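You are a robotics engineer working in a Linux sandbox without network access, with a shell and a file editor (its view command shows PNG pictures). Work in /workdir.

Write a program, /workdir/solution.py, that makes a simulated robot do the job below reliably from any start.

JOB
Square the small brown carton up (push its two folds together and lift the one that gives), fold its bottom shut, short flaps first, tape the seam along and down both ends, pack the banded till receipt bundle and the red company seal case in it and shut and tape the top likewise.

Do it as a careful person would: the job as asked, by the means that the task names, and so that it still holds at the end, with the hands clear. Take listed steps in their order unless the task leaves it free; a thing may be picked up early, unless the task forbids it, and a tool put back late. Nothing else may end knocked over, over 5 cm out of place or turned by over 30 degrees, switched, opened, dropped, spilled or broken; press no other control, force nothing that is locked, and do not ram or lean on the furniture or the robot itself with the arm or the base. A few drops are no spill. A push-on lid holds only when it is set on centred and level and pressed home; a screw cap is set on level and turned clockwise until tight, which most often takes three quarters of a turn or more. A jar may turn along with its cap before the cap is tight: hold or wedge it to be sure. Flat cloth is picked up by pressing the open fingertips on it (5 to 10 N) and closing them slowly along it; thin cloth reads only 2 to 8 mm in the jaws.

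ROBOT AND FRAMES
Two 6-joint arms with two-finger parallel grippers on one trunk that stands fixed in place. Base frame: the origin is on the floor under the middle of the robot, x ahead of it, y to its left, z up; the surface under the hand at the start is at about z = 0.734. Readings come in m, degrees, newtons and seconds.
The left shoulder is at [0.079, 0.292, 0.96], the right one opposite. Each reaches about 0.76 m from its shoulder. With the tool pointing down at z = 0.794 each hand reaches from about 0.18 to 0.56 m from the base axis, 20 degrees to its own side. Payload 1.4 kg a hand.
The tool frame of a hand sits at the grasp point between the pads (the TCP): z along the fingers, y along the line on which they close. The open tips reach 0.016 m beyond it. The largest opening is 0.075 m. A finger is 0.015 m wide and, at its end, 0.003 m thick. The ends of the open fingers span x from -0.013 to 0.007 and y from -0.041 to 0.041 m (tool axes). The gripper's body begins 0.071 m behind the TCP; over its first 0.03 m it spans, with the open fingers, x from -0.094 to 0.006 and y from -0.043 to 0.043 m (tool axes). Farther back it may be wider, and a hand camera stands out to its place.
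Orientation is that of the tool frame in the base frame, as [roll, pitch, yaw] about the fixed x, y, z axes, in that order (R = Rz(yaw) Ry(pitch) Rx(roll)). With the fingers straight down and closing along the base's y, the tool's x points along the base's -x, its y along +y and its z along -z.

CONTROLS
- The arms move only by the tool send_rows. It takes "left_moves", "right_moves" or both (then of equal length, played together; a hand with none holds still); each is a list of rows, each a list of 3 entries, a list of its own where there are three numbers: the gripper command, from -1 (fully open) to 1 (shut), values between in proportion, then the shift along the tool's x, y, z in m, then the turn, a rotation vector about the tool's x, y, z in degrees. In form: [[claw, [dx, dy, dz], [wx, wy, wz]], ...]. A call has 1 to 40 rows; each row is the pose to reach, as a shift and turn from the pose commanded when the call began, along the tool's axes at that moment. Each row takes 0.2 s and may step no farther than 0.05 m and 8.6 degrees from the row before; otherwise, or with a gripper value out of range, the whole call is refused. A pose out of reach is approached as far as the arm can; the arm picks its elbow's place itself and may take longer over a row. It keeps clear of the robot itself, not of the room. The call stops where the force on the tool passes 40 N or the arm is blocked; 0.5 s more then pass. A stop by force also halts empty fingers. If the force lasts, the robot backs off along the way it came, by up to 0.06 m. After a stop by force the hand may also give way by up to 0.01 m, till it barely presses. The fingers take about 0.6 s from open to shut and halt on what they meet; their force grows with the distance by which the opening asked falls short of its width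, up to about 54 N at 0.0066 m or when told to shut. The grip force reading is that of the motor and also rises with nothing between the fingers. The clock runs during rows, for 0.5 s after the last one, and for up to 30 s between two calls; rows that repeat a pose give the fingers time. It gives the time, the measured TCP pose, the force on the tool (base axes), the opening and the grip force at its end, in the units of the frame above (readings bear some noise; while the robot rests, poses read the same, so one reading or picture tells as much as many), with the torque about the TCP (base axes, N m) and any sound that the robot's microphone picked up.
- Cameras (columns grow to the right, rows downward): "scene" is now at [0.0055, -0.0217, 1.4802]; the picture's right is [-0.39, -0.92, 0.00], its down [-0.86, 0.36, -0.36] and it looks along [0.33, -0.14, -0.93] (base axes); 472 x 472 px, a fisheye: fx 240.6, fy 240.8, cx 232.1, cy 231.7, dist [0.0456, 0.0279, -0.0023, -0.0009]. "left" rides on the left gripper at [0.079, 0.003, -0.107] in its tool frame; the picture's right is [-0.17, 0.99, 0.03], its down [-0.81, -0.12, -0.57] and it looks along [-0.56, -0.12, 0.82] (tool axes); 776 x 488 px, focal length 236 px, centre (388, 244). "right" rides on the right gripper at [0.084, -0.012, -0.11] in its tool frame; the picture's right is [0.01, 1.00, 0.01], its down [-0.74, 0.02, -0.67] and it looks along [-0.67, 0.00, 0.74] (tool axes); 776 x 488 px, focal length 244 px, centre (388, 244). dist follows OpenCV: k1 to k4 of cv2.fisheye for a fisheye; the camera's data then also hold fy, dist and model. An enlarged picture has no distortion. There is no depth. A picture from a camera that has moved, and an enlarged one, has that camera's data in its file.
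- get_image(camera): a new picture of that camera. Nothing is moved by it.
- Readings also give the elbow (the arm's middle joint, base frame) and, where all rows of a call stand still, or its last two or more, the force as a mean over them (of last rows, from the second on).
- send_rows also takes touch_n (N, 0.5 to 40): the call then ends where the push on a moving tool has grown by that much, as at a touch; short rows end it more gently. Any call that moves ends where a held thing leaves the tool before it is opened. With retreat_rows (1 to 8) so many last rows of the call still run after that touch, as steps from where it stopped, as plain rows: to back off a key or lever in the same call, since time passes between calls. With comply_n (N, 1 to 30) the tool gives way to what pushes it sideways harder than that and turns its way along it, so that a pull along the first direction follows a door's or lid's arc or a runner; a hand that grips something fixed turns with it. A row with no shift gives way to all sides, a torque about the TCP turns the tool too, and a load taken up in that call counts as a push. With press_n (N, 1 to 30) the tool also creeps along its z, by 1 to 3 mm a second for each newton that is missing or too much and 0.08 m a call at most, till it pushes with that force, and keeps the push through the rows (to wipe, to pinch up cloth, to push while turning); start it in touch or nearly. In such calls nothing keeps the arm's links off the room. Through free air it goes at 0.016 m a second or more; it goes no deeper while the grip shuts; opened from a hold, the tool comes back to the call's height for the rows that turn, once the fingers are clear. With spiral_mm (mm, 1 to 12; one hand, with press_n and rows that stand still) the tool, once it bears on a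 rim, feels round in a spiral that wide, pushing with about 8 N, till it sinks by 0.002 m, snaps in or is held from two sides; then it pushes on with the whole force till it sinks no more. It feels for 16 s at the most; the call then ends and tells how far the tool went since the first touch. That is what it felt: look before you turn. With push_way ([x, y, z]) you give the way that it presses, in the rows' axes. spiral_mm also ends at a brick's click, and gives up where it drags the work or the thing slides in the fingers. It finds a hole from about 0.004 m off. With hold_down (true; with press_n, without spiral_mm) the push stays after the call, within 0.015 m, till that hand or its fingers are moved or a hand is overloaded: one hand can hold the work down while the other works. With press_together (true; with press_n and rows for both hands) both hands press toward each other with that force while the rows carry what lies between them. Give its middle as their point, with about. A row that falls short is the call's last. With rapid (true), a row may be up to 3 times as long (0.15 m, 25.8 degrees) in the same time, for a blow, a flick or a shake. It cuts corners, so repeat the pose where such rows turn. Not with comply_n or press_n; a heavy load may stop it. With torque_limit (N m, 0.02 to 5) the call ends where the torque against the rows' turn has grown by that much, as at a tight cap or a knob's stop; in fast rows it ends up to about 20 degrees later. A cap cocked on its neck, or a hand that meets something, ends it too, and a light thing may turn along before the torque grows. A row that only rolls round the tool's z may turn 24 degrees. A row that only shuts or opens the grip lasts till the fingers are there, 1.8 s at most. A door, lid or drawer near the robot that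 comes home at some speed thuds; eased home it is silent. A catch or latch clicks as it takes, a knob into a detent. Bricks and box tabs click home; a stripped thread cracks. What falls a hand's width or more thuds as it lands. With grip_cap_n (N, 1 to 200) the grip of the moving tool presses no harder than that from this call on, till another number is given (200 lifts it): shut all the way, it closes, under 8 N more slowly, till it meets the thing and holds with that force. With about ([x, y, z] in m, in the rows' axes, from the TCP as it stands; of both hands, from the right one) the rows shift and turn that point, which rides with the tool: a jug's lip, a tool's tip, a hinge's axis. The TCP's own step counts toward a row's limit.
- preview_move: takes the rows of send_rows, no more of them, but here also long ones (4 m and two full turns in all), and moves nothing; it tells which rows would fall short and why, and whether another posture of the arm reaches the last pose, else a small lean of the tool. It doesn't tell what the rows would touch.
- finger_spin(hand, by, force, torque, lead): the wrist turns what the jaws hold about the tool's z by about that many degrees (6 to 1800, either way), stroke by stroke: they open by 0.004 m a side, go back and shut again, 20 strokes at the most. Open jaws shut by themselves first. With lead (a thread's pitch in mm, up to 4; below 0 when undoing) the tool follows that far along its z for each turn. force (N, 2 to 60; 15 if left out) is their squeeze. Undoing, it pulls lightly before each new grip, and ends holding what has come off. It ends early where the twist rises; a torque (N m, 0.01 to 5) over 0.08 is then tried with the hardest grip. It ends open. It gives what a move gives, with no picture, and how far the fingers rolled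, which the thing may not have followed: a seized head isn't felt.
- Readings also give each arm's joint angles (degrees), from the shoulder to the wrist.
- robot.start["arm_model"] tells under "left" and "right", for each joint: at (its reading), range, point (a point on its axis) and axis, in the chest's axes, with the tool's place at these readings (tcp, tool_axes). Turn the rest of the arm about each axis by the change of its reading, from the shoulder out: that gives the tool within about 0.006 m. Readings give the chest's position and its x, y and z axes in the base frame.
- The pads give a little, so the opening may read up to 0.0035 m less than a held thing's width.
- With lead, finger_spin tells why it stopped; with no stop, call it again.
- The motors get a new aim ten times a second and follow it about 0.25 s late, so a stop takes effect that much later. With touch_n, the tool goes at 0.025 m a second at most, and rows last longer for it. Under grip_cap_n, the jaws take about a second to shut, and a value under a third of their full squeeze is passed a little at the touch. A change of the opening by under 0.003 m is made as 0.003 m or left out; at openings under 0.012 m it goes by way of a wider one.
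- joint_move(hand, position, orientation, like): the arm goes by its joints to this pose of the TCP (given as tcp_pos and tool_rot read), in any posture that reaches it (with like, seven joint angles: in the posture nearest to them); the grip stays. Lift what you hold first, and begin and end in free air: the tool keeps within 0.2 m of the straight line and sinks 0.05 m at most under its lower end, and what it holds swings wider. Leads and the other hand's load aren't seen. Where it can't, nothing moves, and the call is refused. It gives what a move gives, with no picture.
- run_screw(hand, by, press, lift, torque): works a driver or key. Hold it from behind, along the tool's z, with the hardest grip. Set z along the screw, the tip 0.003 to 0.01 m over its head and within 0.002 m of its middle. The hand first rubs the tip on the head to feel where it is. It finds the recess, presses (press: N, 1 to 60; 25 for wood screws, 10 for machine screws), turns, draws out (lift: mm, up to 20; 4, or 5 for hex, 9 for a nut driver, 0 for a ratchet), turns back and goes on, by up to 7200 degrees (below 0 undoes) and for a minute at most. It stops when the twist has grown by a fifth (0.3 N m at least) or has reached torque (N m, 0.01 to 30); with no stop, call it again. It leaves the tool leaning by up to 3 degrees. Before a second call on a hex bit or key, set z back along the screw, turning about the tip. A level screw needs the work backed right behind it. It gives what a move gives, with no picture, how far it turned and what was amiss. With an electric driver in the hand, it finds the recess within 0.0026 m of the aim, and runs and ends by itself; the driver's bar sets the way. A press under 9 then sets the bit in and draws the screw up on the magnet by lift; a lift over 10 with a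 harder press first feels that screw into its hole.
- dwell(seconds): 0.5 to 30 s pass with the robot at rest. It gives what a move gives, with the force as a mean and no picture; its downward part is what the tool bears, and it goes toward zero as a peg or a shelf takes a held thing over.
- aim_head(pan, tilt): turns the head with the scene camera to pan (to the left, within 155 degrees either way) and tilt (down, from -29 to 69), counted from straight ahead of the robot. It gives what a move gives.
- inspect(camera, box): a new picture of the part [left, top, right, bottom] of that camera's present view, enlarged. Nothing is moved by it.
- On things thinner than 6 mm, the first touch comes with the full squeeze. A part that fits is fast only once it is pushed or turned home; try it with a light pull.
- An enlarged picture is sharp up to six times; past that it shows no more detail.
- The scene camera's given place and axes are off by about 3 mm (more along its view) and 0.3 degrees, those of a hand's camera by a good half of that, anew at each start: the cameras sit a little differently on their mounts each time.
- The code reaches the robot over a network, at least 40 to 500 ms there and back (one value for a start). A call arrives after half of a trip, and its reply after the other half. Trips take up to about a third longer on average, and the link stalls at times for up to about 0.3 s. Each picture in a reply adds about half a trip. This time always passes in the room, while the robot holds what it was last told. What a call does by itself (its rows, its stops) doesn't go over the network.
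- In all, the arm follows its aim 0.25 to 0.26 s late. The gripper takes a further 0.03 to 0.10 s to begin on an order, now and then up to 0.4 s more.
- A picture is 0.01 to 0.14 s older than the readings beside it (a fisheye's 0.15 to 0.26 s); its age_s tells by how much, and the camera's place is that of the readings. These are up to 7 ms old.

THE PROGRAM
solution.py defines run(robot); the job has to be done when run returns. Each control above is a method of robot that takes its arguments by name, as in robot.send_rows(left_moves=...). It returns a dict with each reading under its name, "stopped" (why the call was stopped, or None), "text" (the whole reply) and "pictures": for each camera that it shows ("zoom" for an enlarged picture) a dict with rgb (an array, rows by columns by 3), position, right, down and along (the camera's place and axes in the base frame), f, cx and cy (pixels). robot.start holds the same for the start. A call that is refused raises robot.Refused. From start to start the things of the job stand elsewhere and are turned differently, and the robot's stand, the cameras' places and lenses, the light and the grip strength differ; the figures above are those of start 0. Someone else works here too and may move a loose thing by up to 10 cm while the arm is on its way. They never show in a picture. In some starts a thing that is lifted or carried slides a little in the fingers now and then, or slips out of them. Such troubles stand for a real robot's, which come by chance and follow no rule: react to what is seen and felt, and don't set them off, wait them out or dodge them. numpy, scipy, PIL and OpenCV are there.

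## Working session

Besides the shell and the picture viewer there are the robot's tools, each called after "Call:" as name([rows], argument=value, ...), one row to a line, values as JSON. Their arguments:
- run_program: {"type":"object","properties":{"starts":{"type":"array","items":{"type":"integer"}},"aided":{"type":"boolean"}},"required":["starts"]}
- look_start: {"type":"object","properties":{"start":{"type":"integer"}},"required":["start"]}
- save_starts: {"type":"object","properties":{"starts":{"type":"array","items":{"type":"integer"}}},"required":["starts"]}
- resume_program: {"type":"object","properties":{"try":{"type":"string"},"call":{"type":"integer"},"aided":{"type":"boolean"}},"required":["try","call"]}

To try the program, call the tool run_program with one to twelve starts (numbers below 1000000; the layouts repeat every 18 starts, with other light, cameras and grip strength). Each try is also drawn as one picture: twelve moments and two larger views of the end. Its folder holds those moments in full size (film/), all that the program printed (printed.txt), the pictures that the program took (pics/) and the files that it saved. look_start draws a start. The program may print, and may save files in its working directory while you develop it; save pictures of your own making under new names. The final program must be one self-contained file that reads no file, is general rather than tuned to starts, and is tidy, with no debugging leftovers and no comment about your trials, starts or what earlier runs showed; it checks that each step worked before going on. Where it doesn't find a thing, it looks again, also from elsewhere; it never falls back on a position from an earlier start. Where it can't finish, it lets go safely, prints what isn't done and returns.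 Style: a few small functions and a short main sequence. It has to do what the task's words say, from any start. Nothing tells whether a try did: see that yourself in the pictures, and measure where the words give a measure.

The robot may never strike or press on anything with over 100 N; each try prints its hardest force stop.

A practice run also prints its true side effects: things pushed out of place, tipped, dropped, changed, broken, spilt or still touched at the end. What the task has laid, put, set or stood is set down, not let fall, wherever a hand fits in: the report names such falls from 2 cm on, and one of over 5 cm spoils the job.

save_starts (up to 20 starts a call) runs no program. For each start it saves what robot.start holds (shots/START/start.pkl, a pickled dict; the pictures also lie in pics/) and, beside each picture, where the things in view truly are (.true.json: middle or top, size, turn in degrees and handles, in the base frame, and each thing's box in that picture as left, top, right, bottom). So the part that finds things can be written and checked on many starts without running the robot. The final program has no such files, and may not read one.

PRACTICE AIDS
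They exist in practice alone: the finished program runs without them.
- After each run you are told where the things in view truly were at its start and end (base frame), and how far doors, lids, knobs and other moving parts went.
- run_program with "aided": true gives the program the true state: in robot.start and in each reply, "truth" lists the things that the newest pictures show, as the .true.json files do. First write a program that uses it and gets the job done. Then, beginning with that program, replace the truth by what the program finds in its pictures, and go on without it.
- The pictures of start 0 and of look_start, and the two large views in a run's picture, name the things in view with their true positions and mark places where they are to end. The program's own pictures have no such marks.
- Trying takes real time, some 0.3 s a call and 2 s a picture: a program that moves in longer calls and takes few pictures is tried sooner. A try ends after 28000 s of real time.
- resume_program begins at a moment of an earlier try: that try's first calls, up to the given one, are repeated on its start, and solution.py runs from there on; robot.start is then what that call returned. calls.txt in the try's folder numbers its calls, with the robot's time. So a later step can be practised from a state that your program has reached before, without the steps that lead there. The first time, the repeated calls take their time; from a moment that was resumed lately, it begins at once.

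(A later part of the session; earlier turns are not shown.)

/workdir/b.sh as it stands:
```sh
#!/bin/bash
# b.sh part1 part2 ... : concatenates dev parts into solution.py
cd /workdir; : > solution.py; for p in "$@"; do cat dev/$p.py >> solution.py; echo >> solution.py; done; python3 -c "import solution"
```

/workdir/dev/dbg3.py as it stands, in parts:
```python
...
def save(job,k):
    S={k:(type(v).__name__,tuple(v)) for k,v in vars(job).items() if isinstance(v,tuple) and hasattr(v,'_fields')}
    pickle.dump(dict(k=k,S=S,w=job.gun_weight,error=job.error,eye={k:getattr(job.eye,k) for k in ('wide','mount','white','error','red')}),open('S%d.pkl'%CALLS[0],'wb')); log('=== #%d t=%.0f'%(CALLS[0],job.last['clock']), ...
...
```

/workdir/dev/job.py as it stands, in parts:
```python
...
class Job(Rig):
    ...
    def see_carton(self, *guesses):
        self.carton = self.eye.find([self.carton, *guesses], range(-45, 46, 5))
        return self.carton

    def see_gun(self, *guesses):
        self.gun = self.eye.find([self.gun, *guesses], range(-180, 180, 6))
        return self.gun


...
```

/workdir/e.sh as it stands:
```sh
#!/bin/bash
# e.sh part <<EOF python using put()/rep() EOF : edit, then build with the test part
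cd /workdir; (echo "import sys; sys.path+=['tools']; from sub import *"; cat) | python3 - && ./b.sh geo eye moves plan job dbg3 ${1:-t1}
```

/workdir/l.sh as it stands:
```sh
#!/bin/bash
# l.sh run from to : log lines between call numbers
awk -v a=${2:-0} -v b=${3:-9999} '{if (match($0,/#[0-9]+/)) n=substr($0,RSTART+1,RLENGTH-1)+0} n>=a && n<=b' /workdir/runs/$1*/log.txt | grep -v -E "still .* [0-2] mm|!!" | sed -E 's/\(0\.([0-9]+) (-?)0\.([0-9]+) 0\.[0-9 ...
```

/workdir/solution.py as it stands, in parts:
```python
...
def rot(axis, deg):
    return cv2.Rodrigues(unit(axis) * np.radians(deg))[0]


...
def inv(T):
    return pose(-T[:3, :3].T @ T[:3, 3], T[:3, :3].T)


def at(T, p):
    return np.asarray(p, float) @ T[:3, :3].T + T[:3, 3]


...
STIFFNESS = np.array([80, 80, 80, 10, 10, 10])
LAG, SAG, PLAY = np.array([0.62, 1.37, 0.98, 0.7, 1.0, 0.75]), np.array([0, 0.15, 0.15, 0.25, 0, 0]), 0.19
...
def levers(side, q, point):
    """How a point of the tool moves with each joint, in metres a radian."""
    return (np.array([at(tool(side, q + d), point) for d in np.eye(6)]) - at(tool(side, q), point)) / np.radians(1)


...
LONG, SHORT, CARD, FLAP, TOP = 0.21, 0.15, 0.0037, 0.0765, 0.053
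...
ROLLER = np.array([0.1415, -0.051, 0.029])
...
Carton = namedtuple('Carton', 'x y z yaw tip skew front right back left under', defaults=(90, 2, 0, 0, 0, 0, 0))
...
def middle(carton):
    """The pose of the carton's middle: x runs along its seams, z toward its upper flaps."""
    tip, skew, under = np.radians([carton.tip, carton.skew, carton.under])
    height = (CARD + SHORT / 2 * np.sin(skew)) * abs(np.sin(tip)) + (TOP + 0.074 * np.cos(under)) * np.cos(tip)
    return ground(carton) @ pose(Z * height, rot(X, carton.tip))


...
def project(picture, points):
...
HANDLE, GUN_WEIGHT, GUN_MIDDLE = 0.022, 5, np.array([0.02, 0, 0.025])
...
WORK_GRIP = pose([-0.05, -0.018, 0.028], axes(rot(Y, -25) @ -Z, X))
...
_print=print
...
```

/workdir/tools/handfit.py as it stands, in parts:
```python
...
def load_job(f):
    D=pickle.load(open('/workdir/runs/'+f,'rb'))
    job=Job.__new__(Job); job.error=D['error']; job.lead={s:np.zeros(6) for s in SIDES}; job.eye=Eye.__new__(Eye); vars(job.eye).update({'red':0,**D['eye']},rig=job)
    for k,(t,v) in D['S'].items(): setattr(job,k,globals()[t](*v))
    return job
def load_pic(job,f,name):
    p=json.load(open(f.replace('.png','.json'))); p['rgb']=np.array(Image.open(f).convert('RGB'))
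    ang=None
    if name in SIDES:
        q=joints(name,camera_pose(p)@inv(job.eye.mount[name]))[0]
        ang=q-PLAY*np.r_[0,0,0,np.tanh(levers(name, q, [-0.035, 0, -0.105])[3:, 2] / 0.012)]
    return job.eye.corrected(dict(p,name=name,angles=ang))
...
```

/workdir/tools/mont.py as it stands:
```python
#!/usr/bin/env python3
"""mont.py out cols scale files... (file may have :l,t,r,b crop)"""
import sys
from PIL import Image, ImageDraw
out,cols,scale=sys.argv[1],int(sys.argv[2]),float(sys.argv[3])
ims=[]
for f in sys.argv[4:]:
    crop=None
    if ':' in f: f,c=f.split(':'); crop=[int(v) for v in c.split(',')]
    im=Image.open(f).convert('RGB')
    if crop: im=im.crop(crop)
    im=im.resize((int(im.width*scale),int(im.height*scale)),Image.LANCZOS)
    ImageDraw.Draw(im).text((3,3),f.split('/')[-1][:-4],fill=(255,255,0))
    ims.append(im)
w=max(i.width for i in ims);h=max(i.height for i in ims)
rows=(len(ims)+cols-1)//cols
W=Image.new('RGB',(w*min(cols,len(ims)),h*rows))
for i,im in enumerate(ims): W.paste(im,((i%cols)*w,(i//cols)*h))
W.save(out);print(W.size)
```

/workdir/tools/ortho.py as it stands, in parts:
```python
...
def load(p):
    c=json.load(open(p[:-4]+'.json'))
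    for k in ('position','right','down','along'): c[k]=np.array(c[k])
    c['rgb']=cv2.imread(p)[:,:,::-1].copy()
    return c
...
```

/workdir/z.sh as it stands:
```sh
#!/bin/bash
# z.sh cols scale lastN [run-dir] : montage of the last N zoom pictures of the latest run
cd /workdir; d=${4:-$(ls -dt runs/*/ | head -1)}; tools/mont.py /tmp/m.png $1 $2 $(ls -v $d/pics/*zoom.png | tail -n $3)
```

Call:
resume_program(try="068_start8", call=178, aided=true)

```text
start 8: the program crashed; ended at 489 s after 15 calls; force stops 0; side effects: none; picture: runs/072_start8/film.png
truly, at the start (base frame, m): small brown carton middle [0.522, -0.103, 0.735], turned -100.0 degrees; banded till receipt bundle middle [0.523, 0.275, 0.758], turned 1.0 degrees; small brown carton inside top [0.478, -0.095, 0.811], turned -100.0 degrees; red company seal case middle [0.507, 0.179, 0.751], turned -95.0 degrees; small brown carton right bottom flap middle [0.406, -0.265, 0.737], turned to -0.0 degrees (shut 90.0, open 0.0); small brown carton back bottom flap middle [0.407, -0.234, 0.744], turned to 0.0 degrees (shut 90.0, open 0.0); small brown carton back wall middle [0.495, -0.25, 0.744], turned to 178.0 degrees (shut 90.0, open 0.0); red tape gun middle [0.561, -0.521, 0.762], turned -3.0 degrees
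truly, at the end (base frame, m): small brown carton middle [0.378, -0.172, 0.859], turned -46.0 degrees; banded till receipt bundle middle [0.523, 0.275, 0.758], turned 1.0 degrees; small brown carton inside top [0.433, -0.118, 0.904], turned -46.0 degrees; red company seal case middle [0.507, 0.179, 0.751], turned -95.0 degrees; red tape gun middle [0.474, -0.606, 0.762], turned 36.0 degrees; small brown carton right wall middle [0.51, -0.197, 0.859], turned to 87.4 degrees (shut 90.0, open 0.0); small brown carton right bottom flap middle [0.484, -0.169, 0.907], turned to 89.4 degrees (shut 90.0, open 0.0); small brown carton front bottom flap middle [0.396, -0.155, 0.939], turned to 39.9 degrees (shut 90.0, open 0.0); small brown carton front top flap middle [0.378, -0.172, 0.771], turned to -0.3 degrees (shut 90.0, open 0.0)
truly, parts that move: small brown carton right bottom flap turns from 90 (shut) to 0 (open) degrees: -0 at the start, -0 to 89.4 on the way, 89.4 at the end; small brown carton back bottom flap turns from 90 (shut) to 0 (open) degrees: 0 at the start, 0 to 0 on the way, 0 at the end; small brown carton back wall turns from 90 (shut) to 0 (open) degrees: 178 at the start, 178 to 178 on the way, 178 at the end; small brown carton front bottom flap turns from 90 (shut) to 0 (open) degrees: 39.9 at the start, 39.9 to 39.9 on the way, 39.9 at the end; small brown carton right wall turns from 90 (shut) to 0 (open) degrees: 87.4 at the start, 87.4 to 87.4 on the way, 87.4 at the end; small brown carton front top flap turns from 90 (shut) to 0 (open) degrees: -0.3 at the start, -0.3 to -0.3 on the way, -0.3 at the end
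#191   !! ['stopped in row 8 (right hand): the held thing left the tool; the commanded pose is now the measured one'] ['swing:243', 'move:1382', 'move:238']
Traceback (most recent call last):
  File "solution.py", line 1398, in run
    job=begin(robot,'068_start8/S178.pkl'); c=job.see_carton(); job.see_gun(); lift_gun(job,job.gun,WORK_GRIP); watching(job,1,.09); tape(job,c)
                                                                                                                                     ~~~~^^^^^^^
  File "solution.py", line 879, in tape
    job.swing(right=aside)
    ~~~~~~~~~^^^^^^^^^^^^^
  File "solution.py", line 243, in swing
    self.move(**{s: [tool(s, q) for q in np.linspace(*ends[s], 9)[1:]] for s in ends}, speed=0.22, spin=40)
    ~~~~~~~~~^^^^^^^^^^^^^^^^^^^^^^^^^^^^^^^^^^^^^^^^^^^^^^^^^^^^^^^^^^^^^^^^^^^^^^^^^^^^^^^^^^^^^^^^^^^^^^
  File "solution.py", line 1382, in move
    try: mv(*[None if w is None else w[i:i+e] for w in W],**k)
         ~~^^^^^^^^^^^^^^^^^^^^^^^^^^^^^^^^^^^^^^^^^^^^^^^^^^^
  File "solution.py", line 238, in move
    self.send(aims[first:first + 40])
    ~~~~~~~~~^^^^^^^^^^^^^^^^^^^^^^^^
  File "solution.py", line 1388, in _logged_send
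    before={k:joints(k,s.reading(k))[0] for k in aims[0]}; _send(s,aims)
                                                           ~~~~~^^^^^^^^
  File "solution.py", line 222, in send
    raise Trouble(trouble)
<run_path>.Trouble: stopped in row 8 (right hand): the held thing left the tool; the commanded pose is now the measured one
```

```bash
cd /workdir && ./l.sh 072 | sed 's/\. / /g'; ./z.sh 5 0.7 15
```

```text
 #182 see 0.92 (428 -121 -46 0 87 40 85 39 86 0) | FBF=40
 #183 see 0.91 (435 -582 30) | ([0.444, -0.587, 0.762], 29.0, 0)
 weight 5.1 r e[-12 1 -26] F[-1 2 -9]
 weight 5.1 r e[-11 1 -26] F[-1 1 -9]
(990, 330)
```

View /tmp/m.png

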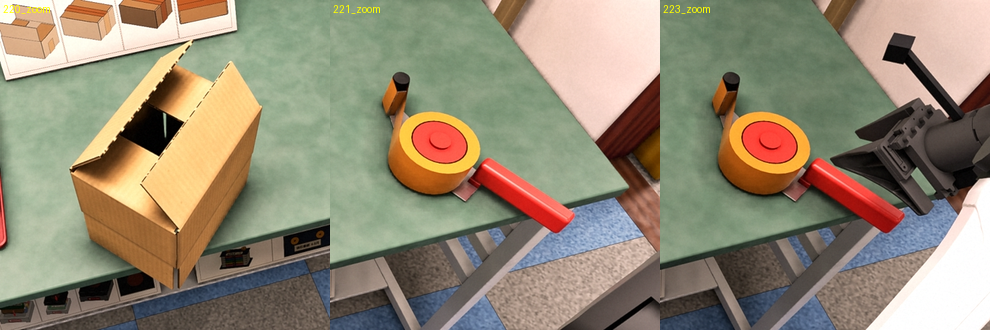

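```bash
cd /workdir && tail -5 runs/072*/calls.txt | cut -c1-220; ls runs/072*/ runs/072*/film; tools/mont.py /tmp/m.png 3 0.6 $(ls -v runs/072*/film/* | tail -n 6)
```

```text
189 482.9 s send_rows
190 484.3 s send_rows
191 487.2 s send_rows
192 488.2 s joint_move
193 489.2 s joint_move
runs/072_start8/:
J.pkl
calls.txt
film
film.png
log.txt
pics
printed.txt
solution.py

runs/072_start8/film:
00_461s.png
01_461s.png
02_461s.png
03_487s.png
04_487s.png
05_487s.png
06_487s.png
07_487s.png
08_487s.png
09_489s.png
10_489s.png
11_489s.png
(1152, 480)
```

View /tmp/m.png

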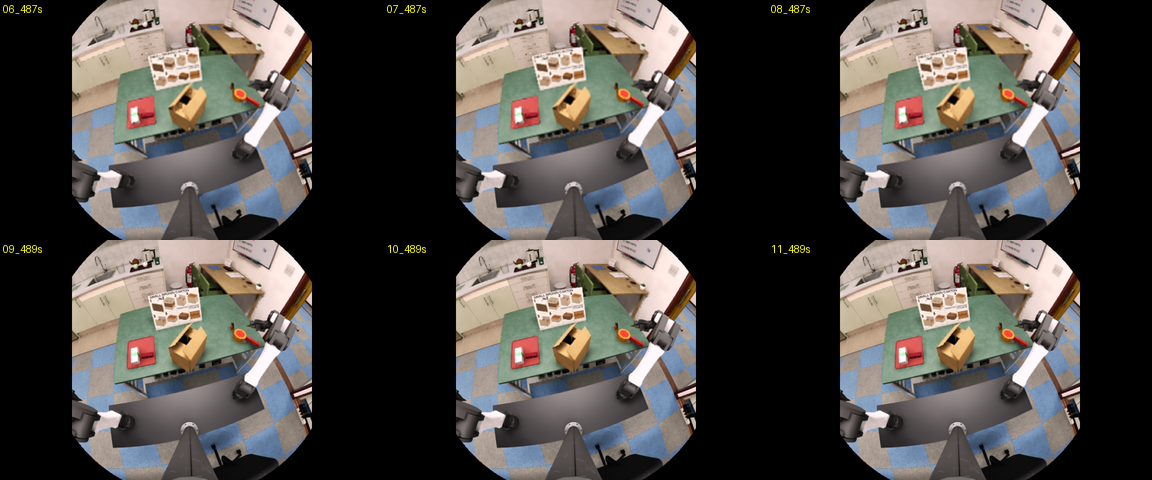

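```bash
cd /workdir; ./e.sh <<'E'
rep('t1',"c=job.see_carton(); job.see_gun();","job.see_gun(); c=job.see_carton();")
E
```

```text
(no output)
```

Call:
resume_program(try="068_start8", call=178, aided=true)

```text
start 8: the program ran to its end; ended at 599 s after 82 calls; force stops 0; side effects: returns gun is still touched; picture: runs/073_start8/film.png
truly, at the start (base frame, m): small brown carton middle [0.522, -0.103, 0.735], turned -100.0 degrees; banded till receipt bundle middle [0.523, 0.275, 0.758], turned 1.0 degrees; small brown carton inside top [0.478, -0.095, 0.811], turned -100.0 degrees; red company seal case middle [0.507, 0.179, 0.751], turned -95.0 degrees; small brown carton right bottom flap middle [0.406, -0.265, 0.737], turned to -0.0 degrees (shut 90.0, open 0.0); small brown carton back bottom flap middle [0.407, -0.234, 0.744], turned to 0.0 degrees (shut 90.0, open 0.0); small brown carton back wall middle [0.495, -0.25, 0.744], turned to 178.0 degrees (shut 90.0, open 0.0); red tape gun middle [0.561, -0.521, 0.762], turned -3.0 degrees
truly, at the end (base frame, m): small brown carton middle [0.392, -0.175, 0.859], turned -43.0 degrees; banded till receipt bundle middle [0.523, 0.275, 0.758], turned 1.0 degrees; small brown carton inside top [0.444, -0.118, 0.904], turned -43.0 degrees; red company seal case middle [0.507, 0.179, 0.751], turned -95.0 degrees; red tape gun middle [0.511, -0.492, 1.102], turned -68.0 degrees; small brown carton back bottom flap middle [0.475, -0.094, 0.91], turned to 90.3 degrees (shut 90.0, open 0.0); small brown carton left bottom flap middle [0.395, -0.075, 0.906], turned to 90.0 degrees (shut 90.0, open 0.0); small brown carton front bottom flap middle [0.418, -0.147, 0.91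], turned to 90.2 degrees (shut 90.0, open 0.0); small brown carton back wall middle [0.501, -0.066, 0.859], turned to 92.6 degrees (shut 90.0, open 0.0); small brown carton left wall middle [0.368, -0.048, 0.859], turned to 87.4 degrees (shut 90.0, open 0.0); small brown carton right bottom flap middle [0.498, -0.166, 0.906], turned to 90.0 degrees (shut 90.0, open 0.0); small brown carton right wall middle [0.525, -0.193, 0.859], turned to 87.4 degrees (shut 90.0, open 0.0); small brown carton back top flap middle [0.499, -0.068, 0.771], turned to 4.5 degrees (shut 90.0, open 0.0); small brown carton left top flap middle [0.368, -0.048, 0.774], turned to -0.9 degrees (shut 90.0, open 0.0); small brown carton front top flap middle [0.392, -0.174, 0.771], turned to 0.6 degrees (shut 90.0, open 0.0); outgoing goods tray middle [0.563, 0.235, 0.739], turned 178.0 degrees
truly, parts that move: small brown carton right bottom flap turns from 90 (shut) to 0 (open) degrees: -0 at the start, -0 to 90 on the way, 90 at the end; small brown carton back bottom flap turns from 90 (shut) to 0 (open) degrees: 0 at the start, 0 to 90.3 on the way, 90.3 at the end; small brown carton back wall turns from 90 (shut) to 0 (open) degrees: 178 at the start, 92.6 to 178 on the way, 92.6 at the end; small brown carton front bottom flap turns from 90 (shut) to 0 (open) degrees: 39.9 at the start, 39.9 to 90.3 on the way, 90.2 at the end; small brown carton right wall turns from 90 (shut) to 0 (open) degrees: 87.4 at the start, 87.4 to 87.4 on the way, 87.4 at the end; small brown carton right top flap turns from 90 (shut) to 0 (open) degrees: 0.9 at the start, 0.9 to 0.9 on the way, 0.9 at the end; small brown carton left bottom flap turns from 90 (shut) to 0 (open) degrees: 89.4 at the start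, 89.3 to 90 on the way, 90 at the end; small brown carton left wall turns from 90 (shut) to 0 (open) degrees: 87.4 at the start, 87.4 to 87.4 on the way, 87.4 at the end
```

```bash
cd /workdir && ./l.sh 073 | sed 's/\. / /g'; ./z.sh 5 0.7 15
```

```text
 #182 see 0.90 (435 -582 29) | ([0.444, -0.587, 0.762], 29.0, 0)
 #183 see 0.92 (428 -121 -46 0 87 40 85 39 86 0) | FBF=40
 weight 5.0 r e[-12 0 -26] F[-1 1 -9]
 weight 5.3 r e[-12 1 -28] F[ 0 1 -10]
 #195 roller [ 315 -185 46.] 75 Fr [8 2 2.] tip [-61 0 73.] Fl [-0 2 4.] BBF=40 FBF=40 [ 0.435 -0.12 0.859] y-46.0
 #197 hand 0.77 (434 -121 -46 0 87 42 84 42 87 0) [4 4 0.] l e[ 0 0 -2] F[0 1 4] BBF=40 FBF=40 LBF=89 RBF=89 RW=87 [ 0.435 -0.12 0.859] y-46.0
 #199 roller [ 315 -185 46.] 75 Fr [8 1 2.] tip [-57 6 64.] Fl [-0 -2 4.] BBF=40 FBF=40 [ 0.435 -0.12 0.859] y-46.0
 #201 roller [ 315 -185 46.] 75 Fr [8 1 2.] tip [-41 4 25.] Fl [-1 -1 8.] BBF=56 FBF=57 [ 0.435 -0.121 0.859] y-46.0
 #203 roller [ 315 -185 46.] 75 Fr [7 2 2.] tip [-53 3 -7.] Fl [ 2 -2 16.] [ 0.434 -0.12 0.861] y-46.0
 #205 hand 0.54 (451 -087 -29 0 61 76 86 79 79 0) [-8 40 0.] l e[ 53 -60 74] F[ 1 -3 16] BBF=90 FBF=90 LBF=90 RBF=90 RW=87 [ 0.434 -0.12 0.861] y-46.0
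 #208 roller [149 1 -50.] 91 Fr [-8 -5 -8.] tip [-53 3 -7.] Fl [ 1 -1 17.] [ 0.434 -0.12 0.861] y-46.0
 #210 roller [124 5 -46.] 91 Fr [11 5 -0.] tip [-53 3 -7.] Fl [ 3 -1 16.] [ 0.434 -0.12 0.861] y-46.0
 heard rip
 #212 roller [119 5 -46.] 92 Fr [13 5 -0.] tip [-53 3 -7.] Fl [ 2 -1 17.] [ 0.433 -0.12 0.861] y-46.0
 heard rip
 #214 roller [117 6 -10.] 92 Fr [ 2 -2 -10.] tip [-55 3 -7.] Fl [ 1 -1 18.] [ 0.433 -0.12 0.861] y-46.0 t89
 #216 roller [126 4 -3.] 91 Fr [-8 -5 -9.] tip [-55 3 -7.] Fl [ 1 -2 17.] [ 0.433 -0.12 0.861] y-46.0 t89
 #218 roller [128 5 22.] 91 Fr [ -9 -5 -12.] tip [-55 3 -7.] Fl [ 1 -1 17.] [ 0.433 -0.12 0.861] y-46.0 t89
 #220 roller [107 6 28.] 89 Fr [9 6 3.] tip [-55 3 -7.] Fl [ 1 -1 16.] [ 0.433 -0.12 0.861] y-46.0 t89
 heard rip
 #222 roller [101 -5 7.] 91 Fr [4 1 7.] tip [-52 3 -7.] Fl [ 3 -0 15.] [ 0.434 -0.12 0.859] y-46.0
 heard rip
 #224 roller [61 -5 9.] 88 Fr [7 5 5.] tip [-52 3 -7.] Fl [ 2 -0 16.] [ 0.434 -0.12 0.859] y-46.0
 #227 roller [59 -4 9.] 88 Fr [7 5 4.] tip [-39 62 29.] Fl [-9 -6 -2.] [ 0.432 -0.12 0.859] y-45.0
 #229 roller [59 -4 9.] 88 Fr [6 4 5.] tip [-40 61 1.] Fl [ 0 -0 4.] [ 0.432 -0.12 0.859] y-45.0
 #231 roller [59 -4 9.] 88 Fr [7 4 4.] tip [-43 62 -7.] Fl [-1 -2 19.] [ 0.432 -0.12 0.859] y-45.0
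 heard rip, rip, rip
 #233 roller [-0 -8 9.] 72 Fr [3 5 5.] tip [-42 62 -7.] Fl [ 0 -1 18.] [ 0.432 -0.12 0.859] y-45.0
 heard rip, rip, rip, rip, rip, rip
 #235 roller [-95 -6 8.] 41 Fr [ 5 -5 -3.] tip [-42 62 -7.] Fl [-1 -1 18.] [ 0.432 -0.12 0.859] y-45.0
 #237 roller [-105 1 15.] 38 Fr [ 6 -6 -8.] tip [-42 62 -7.] Fl [-1 -1 19.] [ 0.432 -0.12 0.859] y-45.0
 #239 roller [-127 -0 15.] 30 Fr [ 8 -5 -5.] tip [-42 62 -7.] Fl [-1 -1 18.] [ 0.432 -0.12 0.859] y-45.0
 #241 roller [-129 1 -7.] 30 Fr [-1 1 1.] tip [-42 62 -7.] Fl [-1 -1 18.] [ 0.432 -0.12 0.859] y-45.0
 heard rip
 #243 roller [-122 4 -3.] 33 Fr [-7 6 -3.] tip [-42 62 -7.] Fl [-1 -1 18.] [ 0.432 -0.12 0.859] y-45.0
 #245 roller [-120 2 -5.] 33 Fr [-11 6 -3.] tip [-42 62 -7.] Fl [-1 -1 19.] [ 0.432 -0.12 0.859] y-45.0
 #247 roller [-114 0 -12.] 32 Fr [-13 4 2.] tip [-42 62 -7.] Fl [-1 -1 18.] [ 0.438 -0.121 0.859] y-43.0
 #249 roller [-110 4 -10.] 36 Fr [-13 2 4.] tip [-42 62 -7.] Fl [-0 -1 19.] [ 0.444 -0.122 0.859] y-43.0
 heard rip
 #251 roller [-109 27 -4.] 59 Fr [-3 -2 -3.] tip [-43 62 -9.] Fl [ 0 -0 19.] BTF=16 FTF=-4 [ 0.458 -0.108 0.858] y-43.0 t91
 heard rip
 heard snap
 #255 roller [158 5 37.] 74 Fr [ -7 -5 -11.] tip [-39 61 1.] Fl [-3 -4 -3.] BTF=4 [ 0.447 -0.12 0.859] y-43.0
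 #257 roller [158 5 37.] 74 Fr [ -6 -5 -12.] tip [-50 77 2.] Fl [ 2 -1 -2.] BTF=4 [ 0.447 -0.12 0.859] y-43.0
 #259 roller [158 5 37.] 74 Fr [ -7 -6 -11.] tip [-39 58 88.] Fl [-1 -0 -5.] BTF=4 [ 0.447 -0.12 0.859] y-43.0
(1650, 990)
```

View /tmp/m.png

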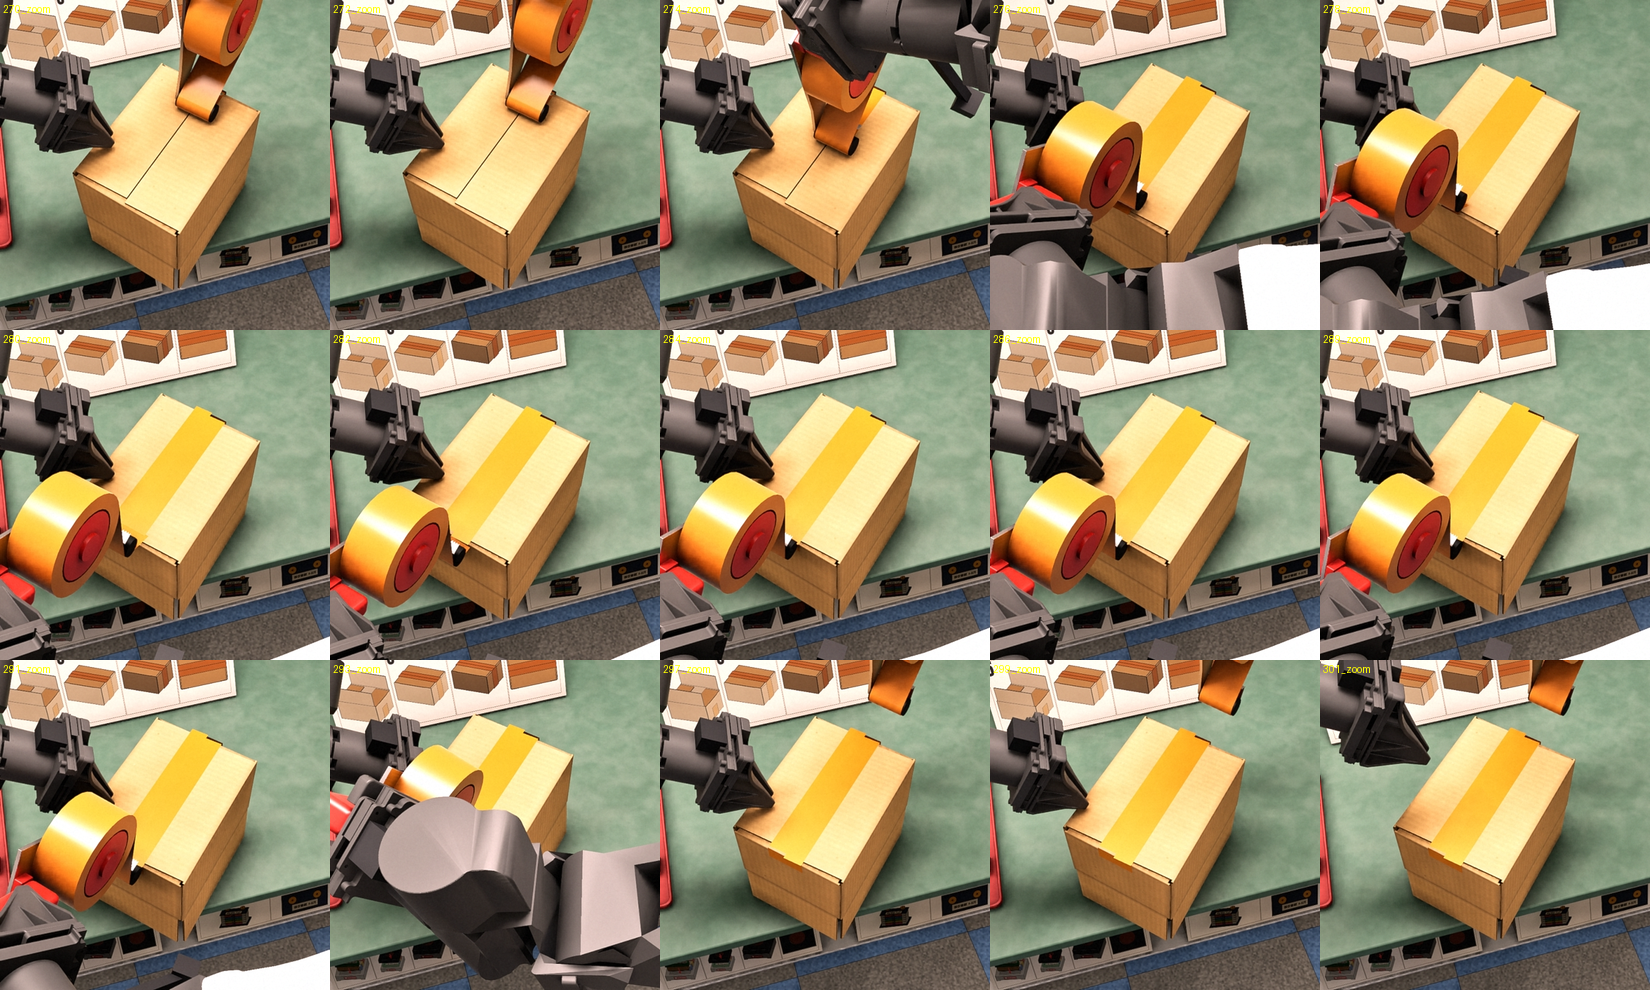

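```bash
cd /workdir && cat > tools/rollf.py <<'E'
import sys; sys.path[:0]=['/workdir','/workdir/tools']
from solution import *
from solution import _print
J=pickle.load(open(glob.glob('runs/%s*/J.pkl'%sys.argv[1])[0],'rb')); W=float(sys.argv[4]); R=rot(Z,float(sys.argv[5]) if len(sys.argv)>5 else -46)
for n,s,b,c,r,lead,st,F,op,goal,wh in J:
    if s=='right' and int(sys.argv[2])<=n<=int(sys.argv[3]):
        L=levers(s,r,at(inv(WORK_GRIP),ROLLER))@R; tau=STIFFNESS*np.radians(c+SAG-r)-levers(s,r,at(inv(WORK_GRIP),GUN_MIDDLE))@(Z*W)
        fr=STIFFNESS*np.radians(LAG); mv=np.clip((r-b)/.3,-1,1); tau2=tau-fr*mv; w=1/(fr*(1-.7*abs(mv)))
        f=np.linalg.lstsq(L*w[:,None],tau2*w,rcond=None)[0]
        _print(n,'q',r.round(),'d',(r-b).round(1),'F',f.round(1),'res',((tau2-L@f)/fr).round(1))
C=L.T@np.diag(1/STIFFNESS)@L*1000; _print(C.round(1)); _print(L.round(2))
E
python3 tools/rollf.py 073 206 248 5.2
```

```text
206 q [  2.   2.  88.  25.  33. -30.] d [30.1 -0.3  1.1 -0.4  0.5 -0. ] F [ 0.  -1.4  0. ] res [-0.7  0.4 -0.2  0.   0.4 -0.9]
207 q [ -8.  16.  89.  20.  46. -24.] d [-9.9 13.9  0.9 -4.8 13.2  6.1] F [-0.1 -1.6  1.9] res [ 1.   0.7 -2.3  0.3 -0.1 -0.3]
209 q [ -5.  12.  94.  17.  45. -22.] d [ 2.8 -4.2  4.9 -2.5 -1.4  1.9] F [-0.1 -0.1 -0.6] res [-0.2 -0.2  0.6 -0.1 -0.3  0.4]
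211 q [ -5.  11.  94.  18.  45. -21.] d [ 0.1 -0.1  0.3  0.1  0.2  0.5] F [-4.5  0.  -1.2] res [ 0.2 -0.4  0.   0.  -0.  -0. ]
213 q [ -4.  12.  86.  26.  45. -21.] d [ 0.2  0.1 -8.2  8.   0.   0. ] F [-4.5 -1.9  2.2] res [ 0.2 -0.  -0.1  0.  -0.  -0.2]
215 q [ -5.  12.  84.  27.  45. -21.] d [-1.   0.4 -2.2  1.5 -0.3 -0.3] F [ 0.   1.2 -1.6] res [ 0.1 -0.1 -0.  -0.  -0.1  0.1]
217 q [ -5.  13.  77.  33.  45. -22.] d [-0.   0.9 -6.8  5.4  0.1 -0.1] F [ 0.3 -1.8 -0.1] res [ 0.3  0.4 -0.4  0.  -0.3  0.1]
219 q [ -2.   8.  82.  30.  42. -21.] d [ 3.5 -5.4  5.6 -2.3 -2.6  0.5] F [ 0.  -0.3 -0.8] res [-0.5  0.4  0.2 -0.1 -0.3  0.5]
221 q [ -2.   8.  84.  31.  41. -21.] d [ 0.1  0.7  2.   0.7 -1.4  0. ] F [-0.6  0.9 -5.7] res [-0.5 -0.1  0.2 -0.   0.1 -0.3]
223 q [  4.  -1.  95.  26.  35. -18.] d [ 6.2 -9.2 10.5 -5.1 -6.   2.7] F [-0.6 -0.1 -4.9] res [-0.2  0.2  0.  -0.  -0.2  0.3]
232 q [ 29. -17. 111.  19.   6. -20.] d [ 24.9 -16.2  16.3  -6.8 -28.4  -1.7] F [ 0.1  1.1 -6.7] res [-0.2  0.2 -0.1 -0.  -0.3  0.3]
234 q [ 79.  -6. 119.   3. -51. -27.] d [ 49.3  11.    7.9 -16.3 -57.3  -7.7] F [-0.7 -0.3 -4.4] res [-0.9 -0.1 -2.2  0.4  0.4  0.1]
236 q [ 81.  -4. 119.  -0. -54. -30.] d [ 2.8  2.5 -0.8 -2.7 -2.6 -3. ] F [-0.2 -0.9 -0.1] res [-0.4  0.1 -0.6 -0.1 -0.3  0.3]
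238 q [ 88.   5. 117.  -7. -63. -35.] d [ 6.7  8.9 -1.5 -6.5 -9.1 -4.8] F [ 0.7 -0.3 -1.1] res [-0.2  0.1 -1.   0.2  0.   0.1]
240 q [ 88.   8. 120. -12. -63. -35.] d [ 0.1  2.4  2.9 -5.6 -0.4 -0.1] F [ 0.8  0.3 -1.1] res [ 0.5 -0.1  0.1  0.   0.1 -0.3]
242 q [ 86.   4. 121. -12. -61. -34.] d [-2.3 -3.2  1.  -0.   1.7  1. ] F [ 0.6 -0.1 -1.5] res [ 0.4  0.   0.4  2.   0.5 -0.3]
244 q [ 86.   4. 121. -12. -61. -34.] d [-0.1 -0.   0.2  0.8  0.1  0.5] F [ 5.9  0.8 -0.1] res [ 0.4 -0.5  0.9 -0.   0.2 -0. ]
246 q [ 85.   4. 123. -14. -61. -34.] d [-0.4 -0.1  2.1 -2.4  0.2 -0.7] F [ 5.2  0.9 -5.4] res [-0.1 -0.1  0.2 -0.1 -0.7  0.1]
248 q [ 83.  -0. 125. -15. -58. -33.] d [-2.1 -4.2  2.  -0.5  2.8  1.6] F [ 6.3  0.8 -8.3] res [-0.1  0.5 -0.3 -0.1 -0.3  0.1]
[[11.2 -6.9  2.6]
 [-6.9  6.5  0. ]
 [ 2.6  0.   5.1]]
[[-0.4   0.    0.  ]
 [ 0.04 -0.05 -0.28]
 [ 0.21 -0.25 -0.28]
 [ 0.15 -0.18 -0.04]
 [-0.19  0.15 -0.09]
 [-0.16  0.03 -0.14]]
```

```bash
cd /workdir && python3 - <<'E'
from PIL import Image
import glob
fs=[f'runs/073_start8/pics/{n}_zoom.png' for n in (283,287,291)]+['runs/072_start8/pics/221_zoom.png']
W=Image.new('RGB',(1600,400))
for i,f in enumerate(fs):
    im=Image.open(f); W.paste(im.crop((110,230,250,370) if i<3 else (50,90,230,270)).resize((400,400),Image.BICUBIC),(400*i,0))
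W.save('/tmp/m.png')
E
```

```text
Traceback (most recent call last):
  File "<stdin>", line 6, in <module>
FileNotFoundError: [Errno 2] No such file or directory: 'runs/073_start8/pics/283_zoom.png'
```

View /tmp/m.png

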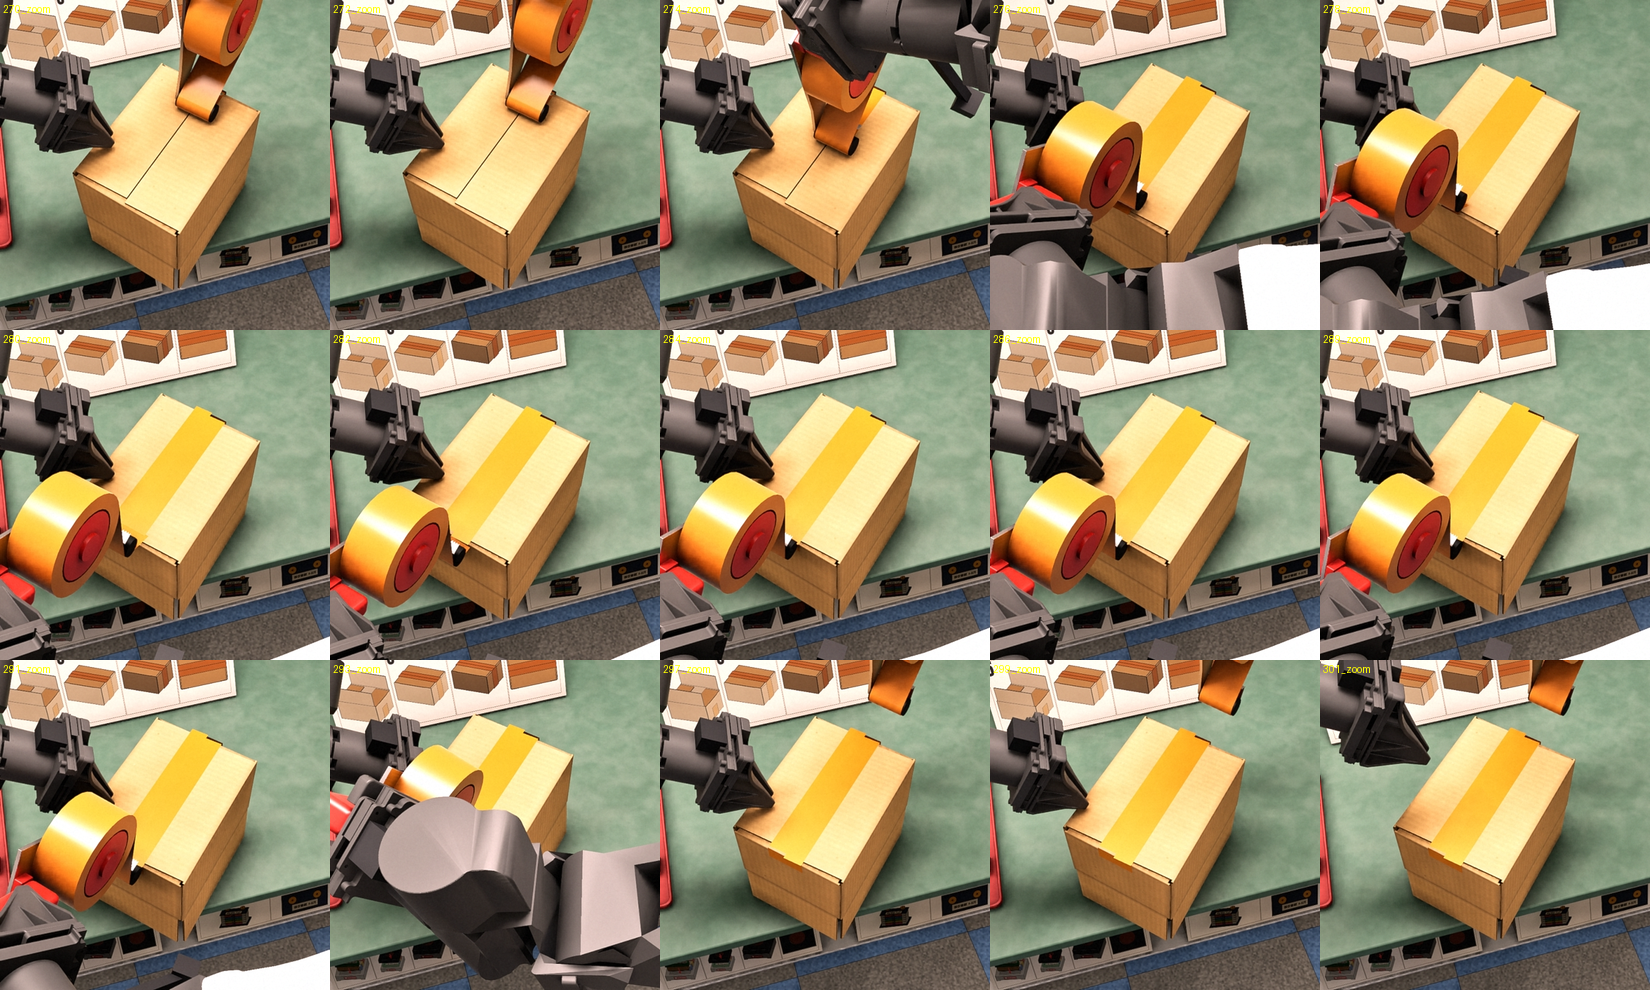

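```bash
cd /workdir && rm /tmp/m.png; python3 - <<'E'
from PIL import Image
import glob
a=sorted(glob.glob('runs/073_start8/pics/*_zoom.png'))[-15:]
fs=[a[6],a[8],a[10],'runs/072_start8/pics/221_zoom.png']
W=Image.new('RGB',(1600,400))
for i,f in enumerate(fs):
    im=Image.open(f); W.paste(im.crop((110,230,250,370) if i<3 else (50,90,230,270)).resize((400,400),Image.BICUBIC),(400*i,0))
W.save('/tmp/m.png')
E
```

```text
(no output)
```

View /tmp/m.png

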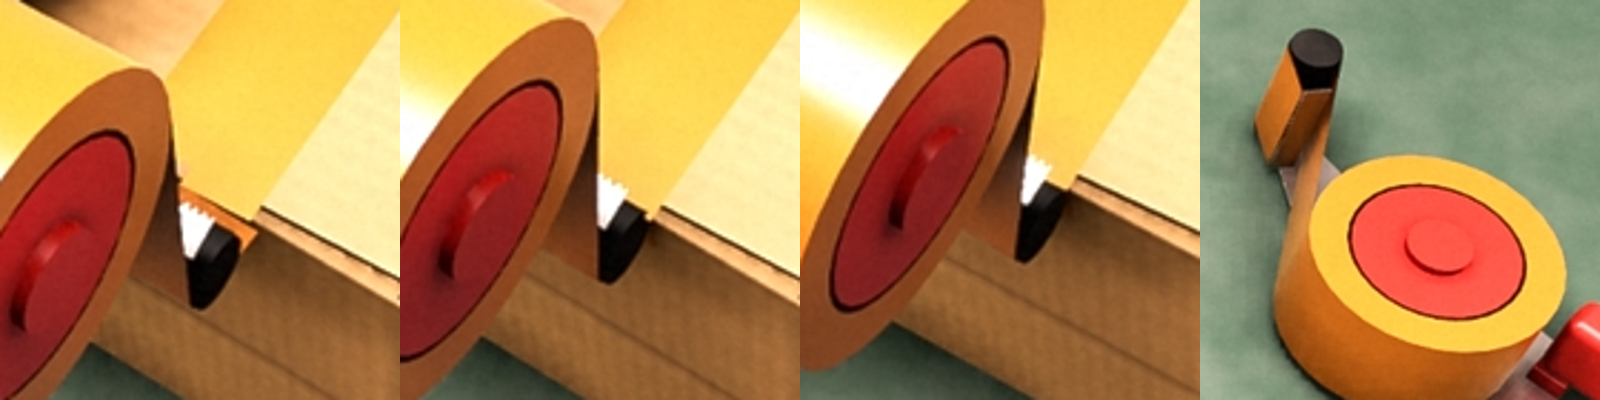

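```bash
cd /workdir && rm /tmp/m.png; cat > /tmp/a.py <<'E'
import sys; sys.path[:0]=['/workdir','/workdir/tools']
from handfit import *
from solution import _print
job=load_job('068_start8/S178.pkl'); J={n:wh for n,s,b,c,r,lead,st,F,op,goal,wh in pickle.load(open('runs/073_start8/J.pkl','rb')) if s=='right'}
_print([(n,round(op*1000,1)) for n,s,b,c,r,lead,st,F,op,goal,wh in pickle.load(open('runs/073_start8/J.pkl','rb')) if s=='right'])
a=sorted(glob.glob('runs/073_start8/pics/*_zoom.png'))[-15:]
out=[]
for f,n in ((a[0],223),(a[2],232),(a[6],240),(a[8],244),(a[10],248)):
    p=load_pic(job,f,'scene'); G=J[n]@inv(WORK_GRIP); c=project(p,at(G,ROLLER)).round().astype(int); k=4
    im=cv2.resize(p['rgb'][c[1]-45:c[1]+45,c[0]-35:c[0]+45],None,fx=k,fy=k,interpolation=cv2.INTER_CUBIC)
    def line(P,col): cv2.polylines(im,[((project(p,P)-c+[35.5,45.5])*k).astype(np.int32)],True,col,1)
    line(at(G,[ROLLER+[.012*np.cos(t),.012*np.sin(t),.025] for t in np.linspace(0,6.28,20)]),(0,255,0))
    line(at(G,[[.130,-.027,.005],[.130,-.027,.053]]),(0,0,255))
    line(at(middle(Carton(.426,-.121,.735,-45,0,87)),[[-.107,-.075,TOP],[-.107,.075,TOP],[.107,.075,TOP],[.107,-.075,TOP]]),(255,0,0))
    out.append(im)
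Image.fromarray(np.hstack(out)).save('/tmp/m.png')
E
python3 /tmp/a.py
```

```text
[(184, 59.7), (186, 59.7), (187, 21.8), (188, 21.8), (189, 21.8), (190, 21.8), (191, 21.8), (206, 21.8), (207, 21.8), (209, 21.8), (211, 21.8), (213, 21.8), (215, 21.8), (217, 21.8), (219, 21.8), (221, 21.8), (223, 21.8), (232, 21.8), (234, 21.8), (236, 21.8), (238, 21.8), (240, 21.8), (242, 21.8), (244, 21.8), (246, 21.8), (248, 21.8), (250, 21.8), (252, 21.8), (253, 21.8), (260, 21.8)]
```

View /tmp/m.png

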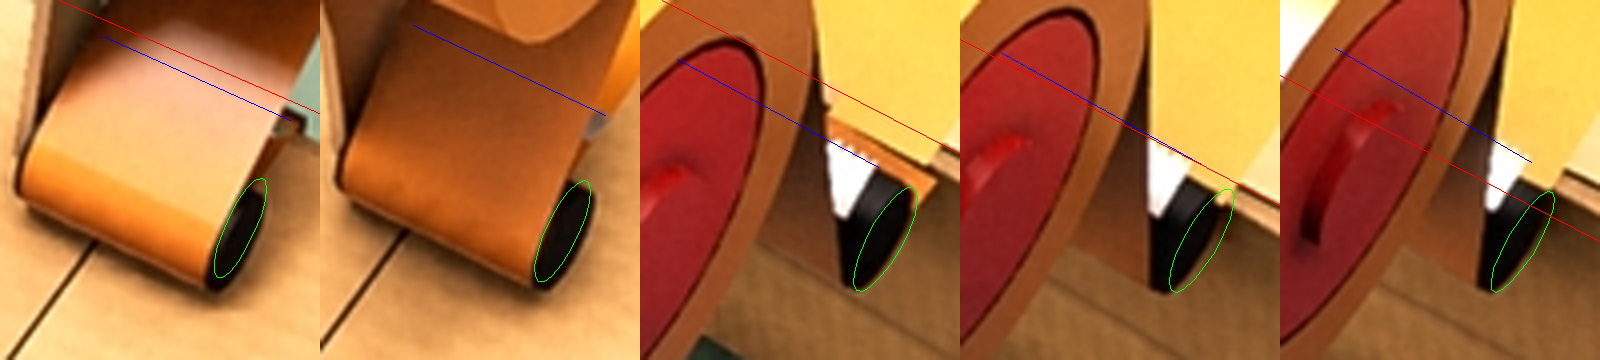

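```bash
cd /workdir && rm /tmp/m.png; cp dev/t1.py dev/t_tape.py; cat > dev/t1.py <<'E'
def run(robot):
    robot.get_image(camera='left'); robot.get_image(camera='right')
    robot.inspect(camera='left',box=[0,0,388,300]); robot.inspect(camera='right',box=[290,0,580,200])
E
./e.sh </dev/null
```

```text
(no output)
```

Call:
resume_program(try="073_start8", call=247)

```text
start 8: the program ran to its end; ended at 578 s after 4 calls; force stops 0; side effects: returns back bottom is still touched; returns gun is still touched; picture: runs/074_start8/film.png
truly, at the start (base frame, m): small brown carton middle [0.522, -0.103, 0.735], turned -100.0 degrees; banded till receipt bundle middle [0.523, 0.275, 0.758], turned 1.0 degrees; small brown carton inside top [0.478, -0.095, 0.811], turned -100.0 degrees; red company seal case middle [0.507, 0.179, 0.751], turned -95.0 degrees; small brown carton right bottom flap middle [0.406, -0.265, 0.737], turned to -0.0 degrees (shut 90.0, open 0.0); small brown carton back bottom flap middle [0.407, -0.234, 0.744], turned to 0.0 degrees (shut 90.0, open 0.0); small brown carton back wall middle [0.495, -0.25, 0.744], turned to 178.0 degrees (shut 90.0, open 0.0); red tape gun middle [0.561, -0.521, 0.762], turned -3.0 degrees
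truly, at the end (base frame, m): small brown carton middle [0.383, -0.175, 0.859], turned -43.0 degrees; banded till receipt bundle middle [0.523, 0.275, 0.758], turned 1.0 degrees; small brown carton inside top [0.435, -0.119, 0.904], turned -43.0 degrees; red company seal case middle [0.507, 0.179, 0.751], turned -95.0 degrees; small brown carton back bottom flap middle [0.467, -0.096, 0.91], turned to 90.3 degrees (shut 90.0, open 0.0); red tape gun middle [0.285, 0.029, 1.02], turned -44.0 degrees; small brown carton back wall middle [0.493, -0.068, 0.859], turned to 92.6 degrees (shut 90.0, open 0.0); small brown carton left wall middle [0.36, -0.048, 0.859], turned to 87.4 degrees (shut 90.0, open 0.0); small brown carton front bottom flap middle [0.409, -0.147, 0.91], turned to 90.3 degrees (shut 90.0, open 0.0); small brown carton back top flap middle [0.493, -0.068, 0.771], turned to 0.1 degrees (shut 90.0, open 0.0); small brown carton left top flap middle [0.36, -0.048, 0.774], turned to -0.9 degrees (shut 90.0, open 0.0); small brown carton front top flap middle [0.383, -0.175, 0.771], turned to -0.1 degrees (shut 90.0, open 0.0); outgoing goods tray middle [0.563, 0.235, 0.739], turned 178.0 degrees; carton leaflet middle [0.849, -0.118, 0.866], turned -88.0 degrees
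truly, parts that move: small brown carton right bottom flap turns from 90 (shut) to 0 (open) degrees: -0 at the start, -0 to 90 on the way, 90 at the end; small brown carton back bottom flap turns from 90 (shut) to 0 (open) degrees: 0 at the start, 0 to 90.3 on the way, 90.3 at the end; small brown carton back wall turns from 90 (shut) to 0 (open) degrees: 178 at the start, 92.6 to 178 on the way, 92.6 at the end; small brown carton front bottom flap turns from 90 (shut) to 0 (open) degrees: 39.9 at the start, 39.9 to 90.3 on the way, 90.3 at the end; small brown carton right wall turns from 90 (shut) to 0 (open) degrees: 87.4 at the start, 87.4 to 87.4 on the way, 87.4 at the end; small brown carton left bottom flap turns from 90 (shut) to 0 (open) degrees: 89.4 at the start, 89.3 to 90 on the way, 90 at the end; small brown carton left wall turns from 90 (shut) to 0 (open) degrees: 87.4 at the start, 87.4 to 87.4 on the way, 87.4 at the end; small brown carton left top flap turns from 90 (shut) to 0 (open) degrees: -0.9 at the start, -0.9 to -0.9 on the way, -0.9 at the end
```

```bash
cd /workdir && tools/mont.py /tmp/m.png 2 0.9 $(ls -v runs/074*/pics/*.png)
```

```text
(1396, 1317)
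```

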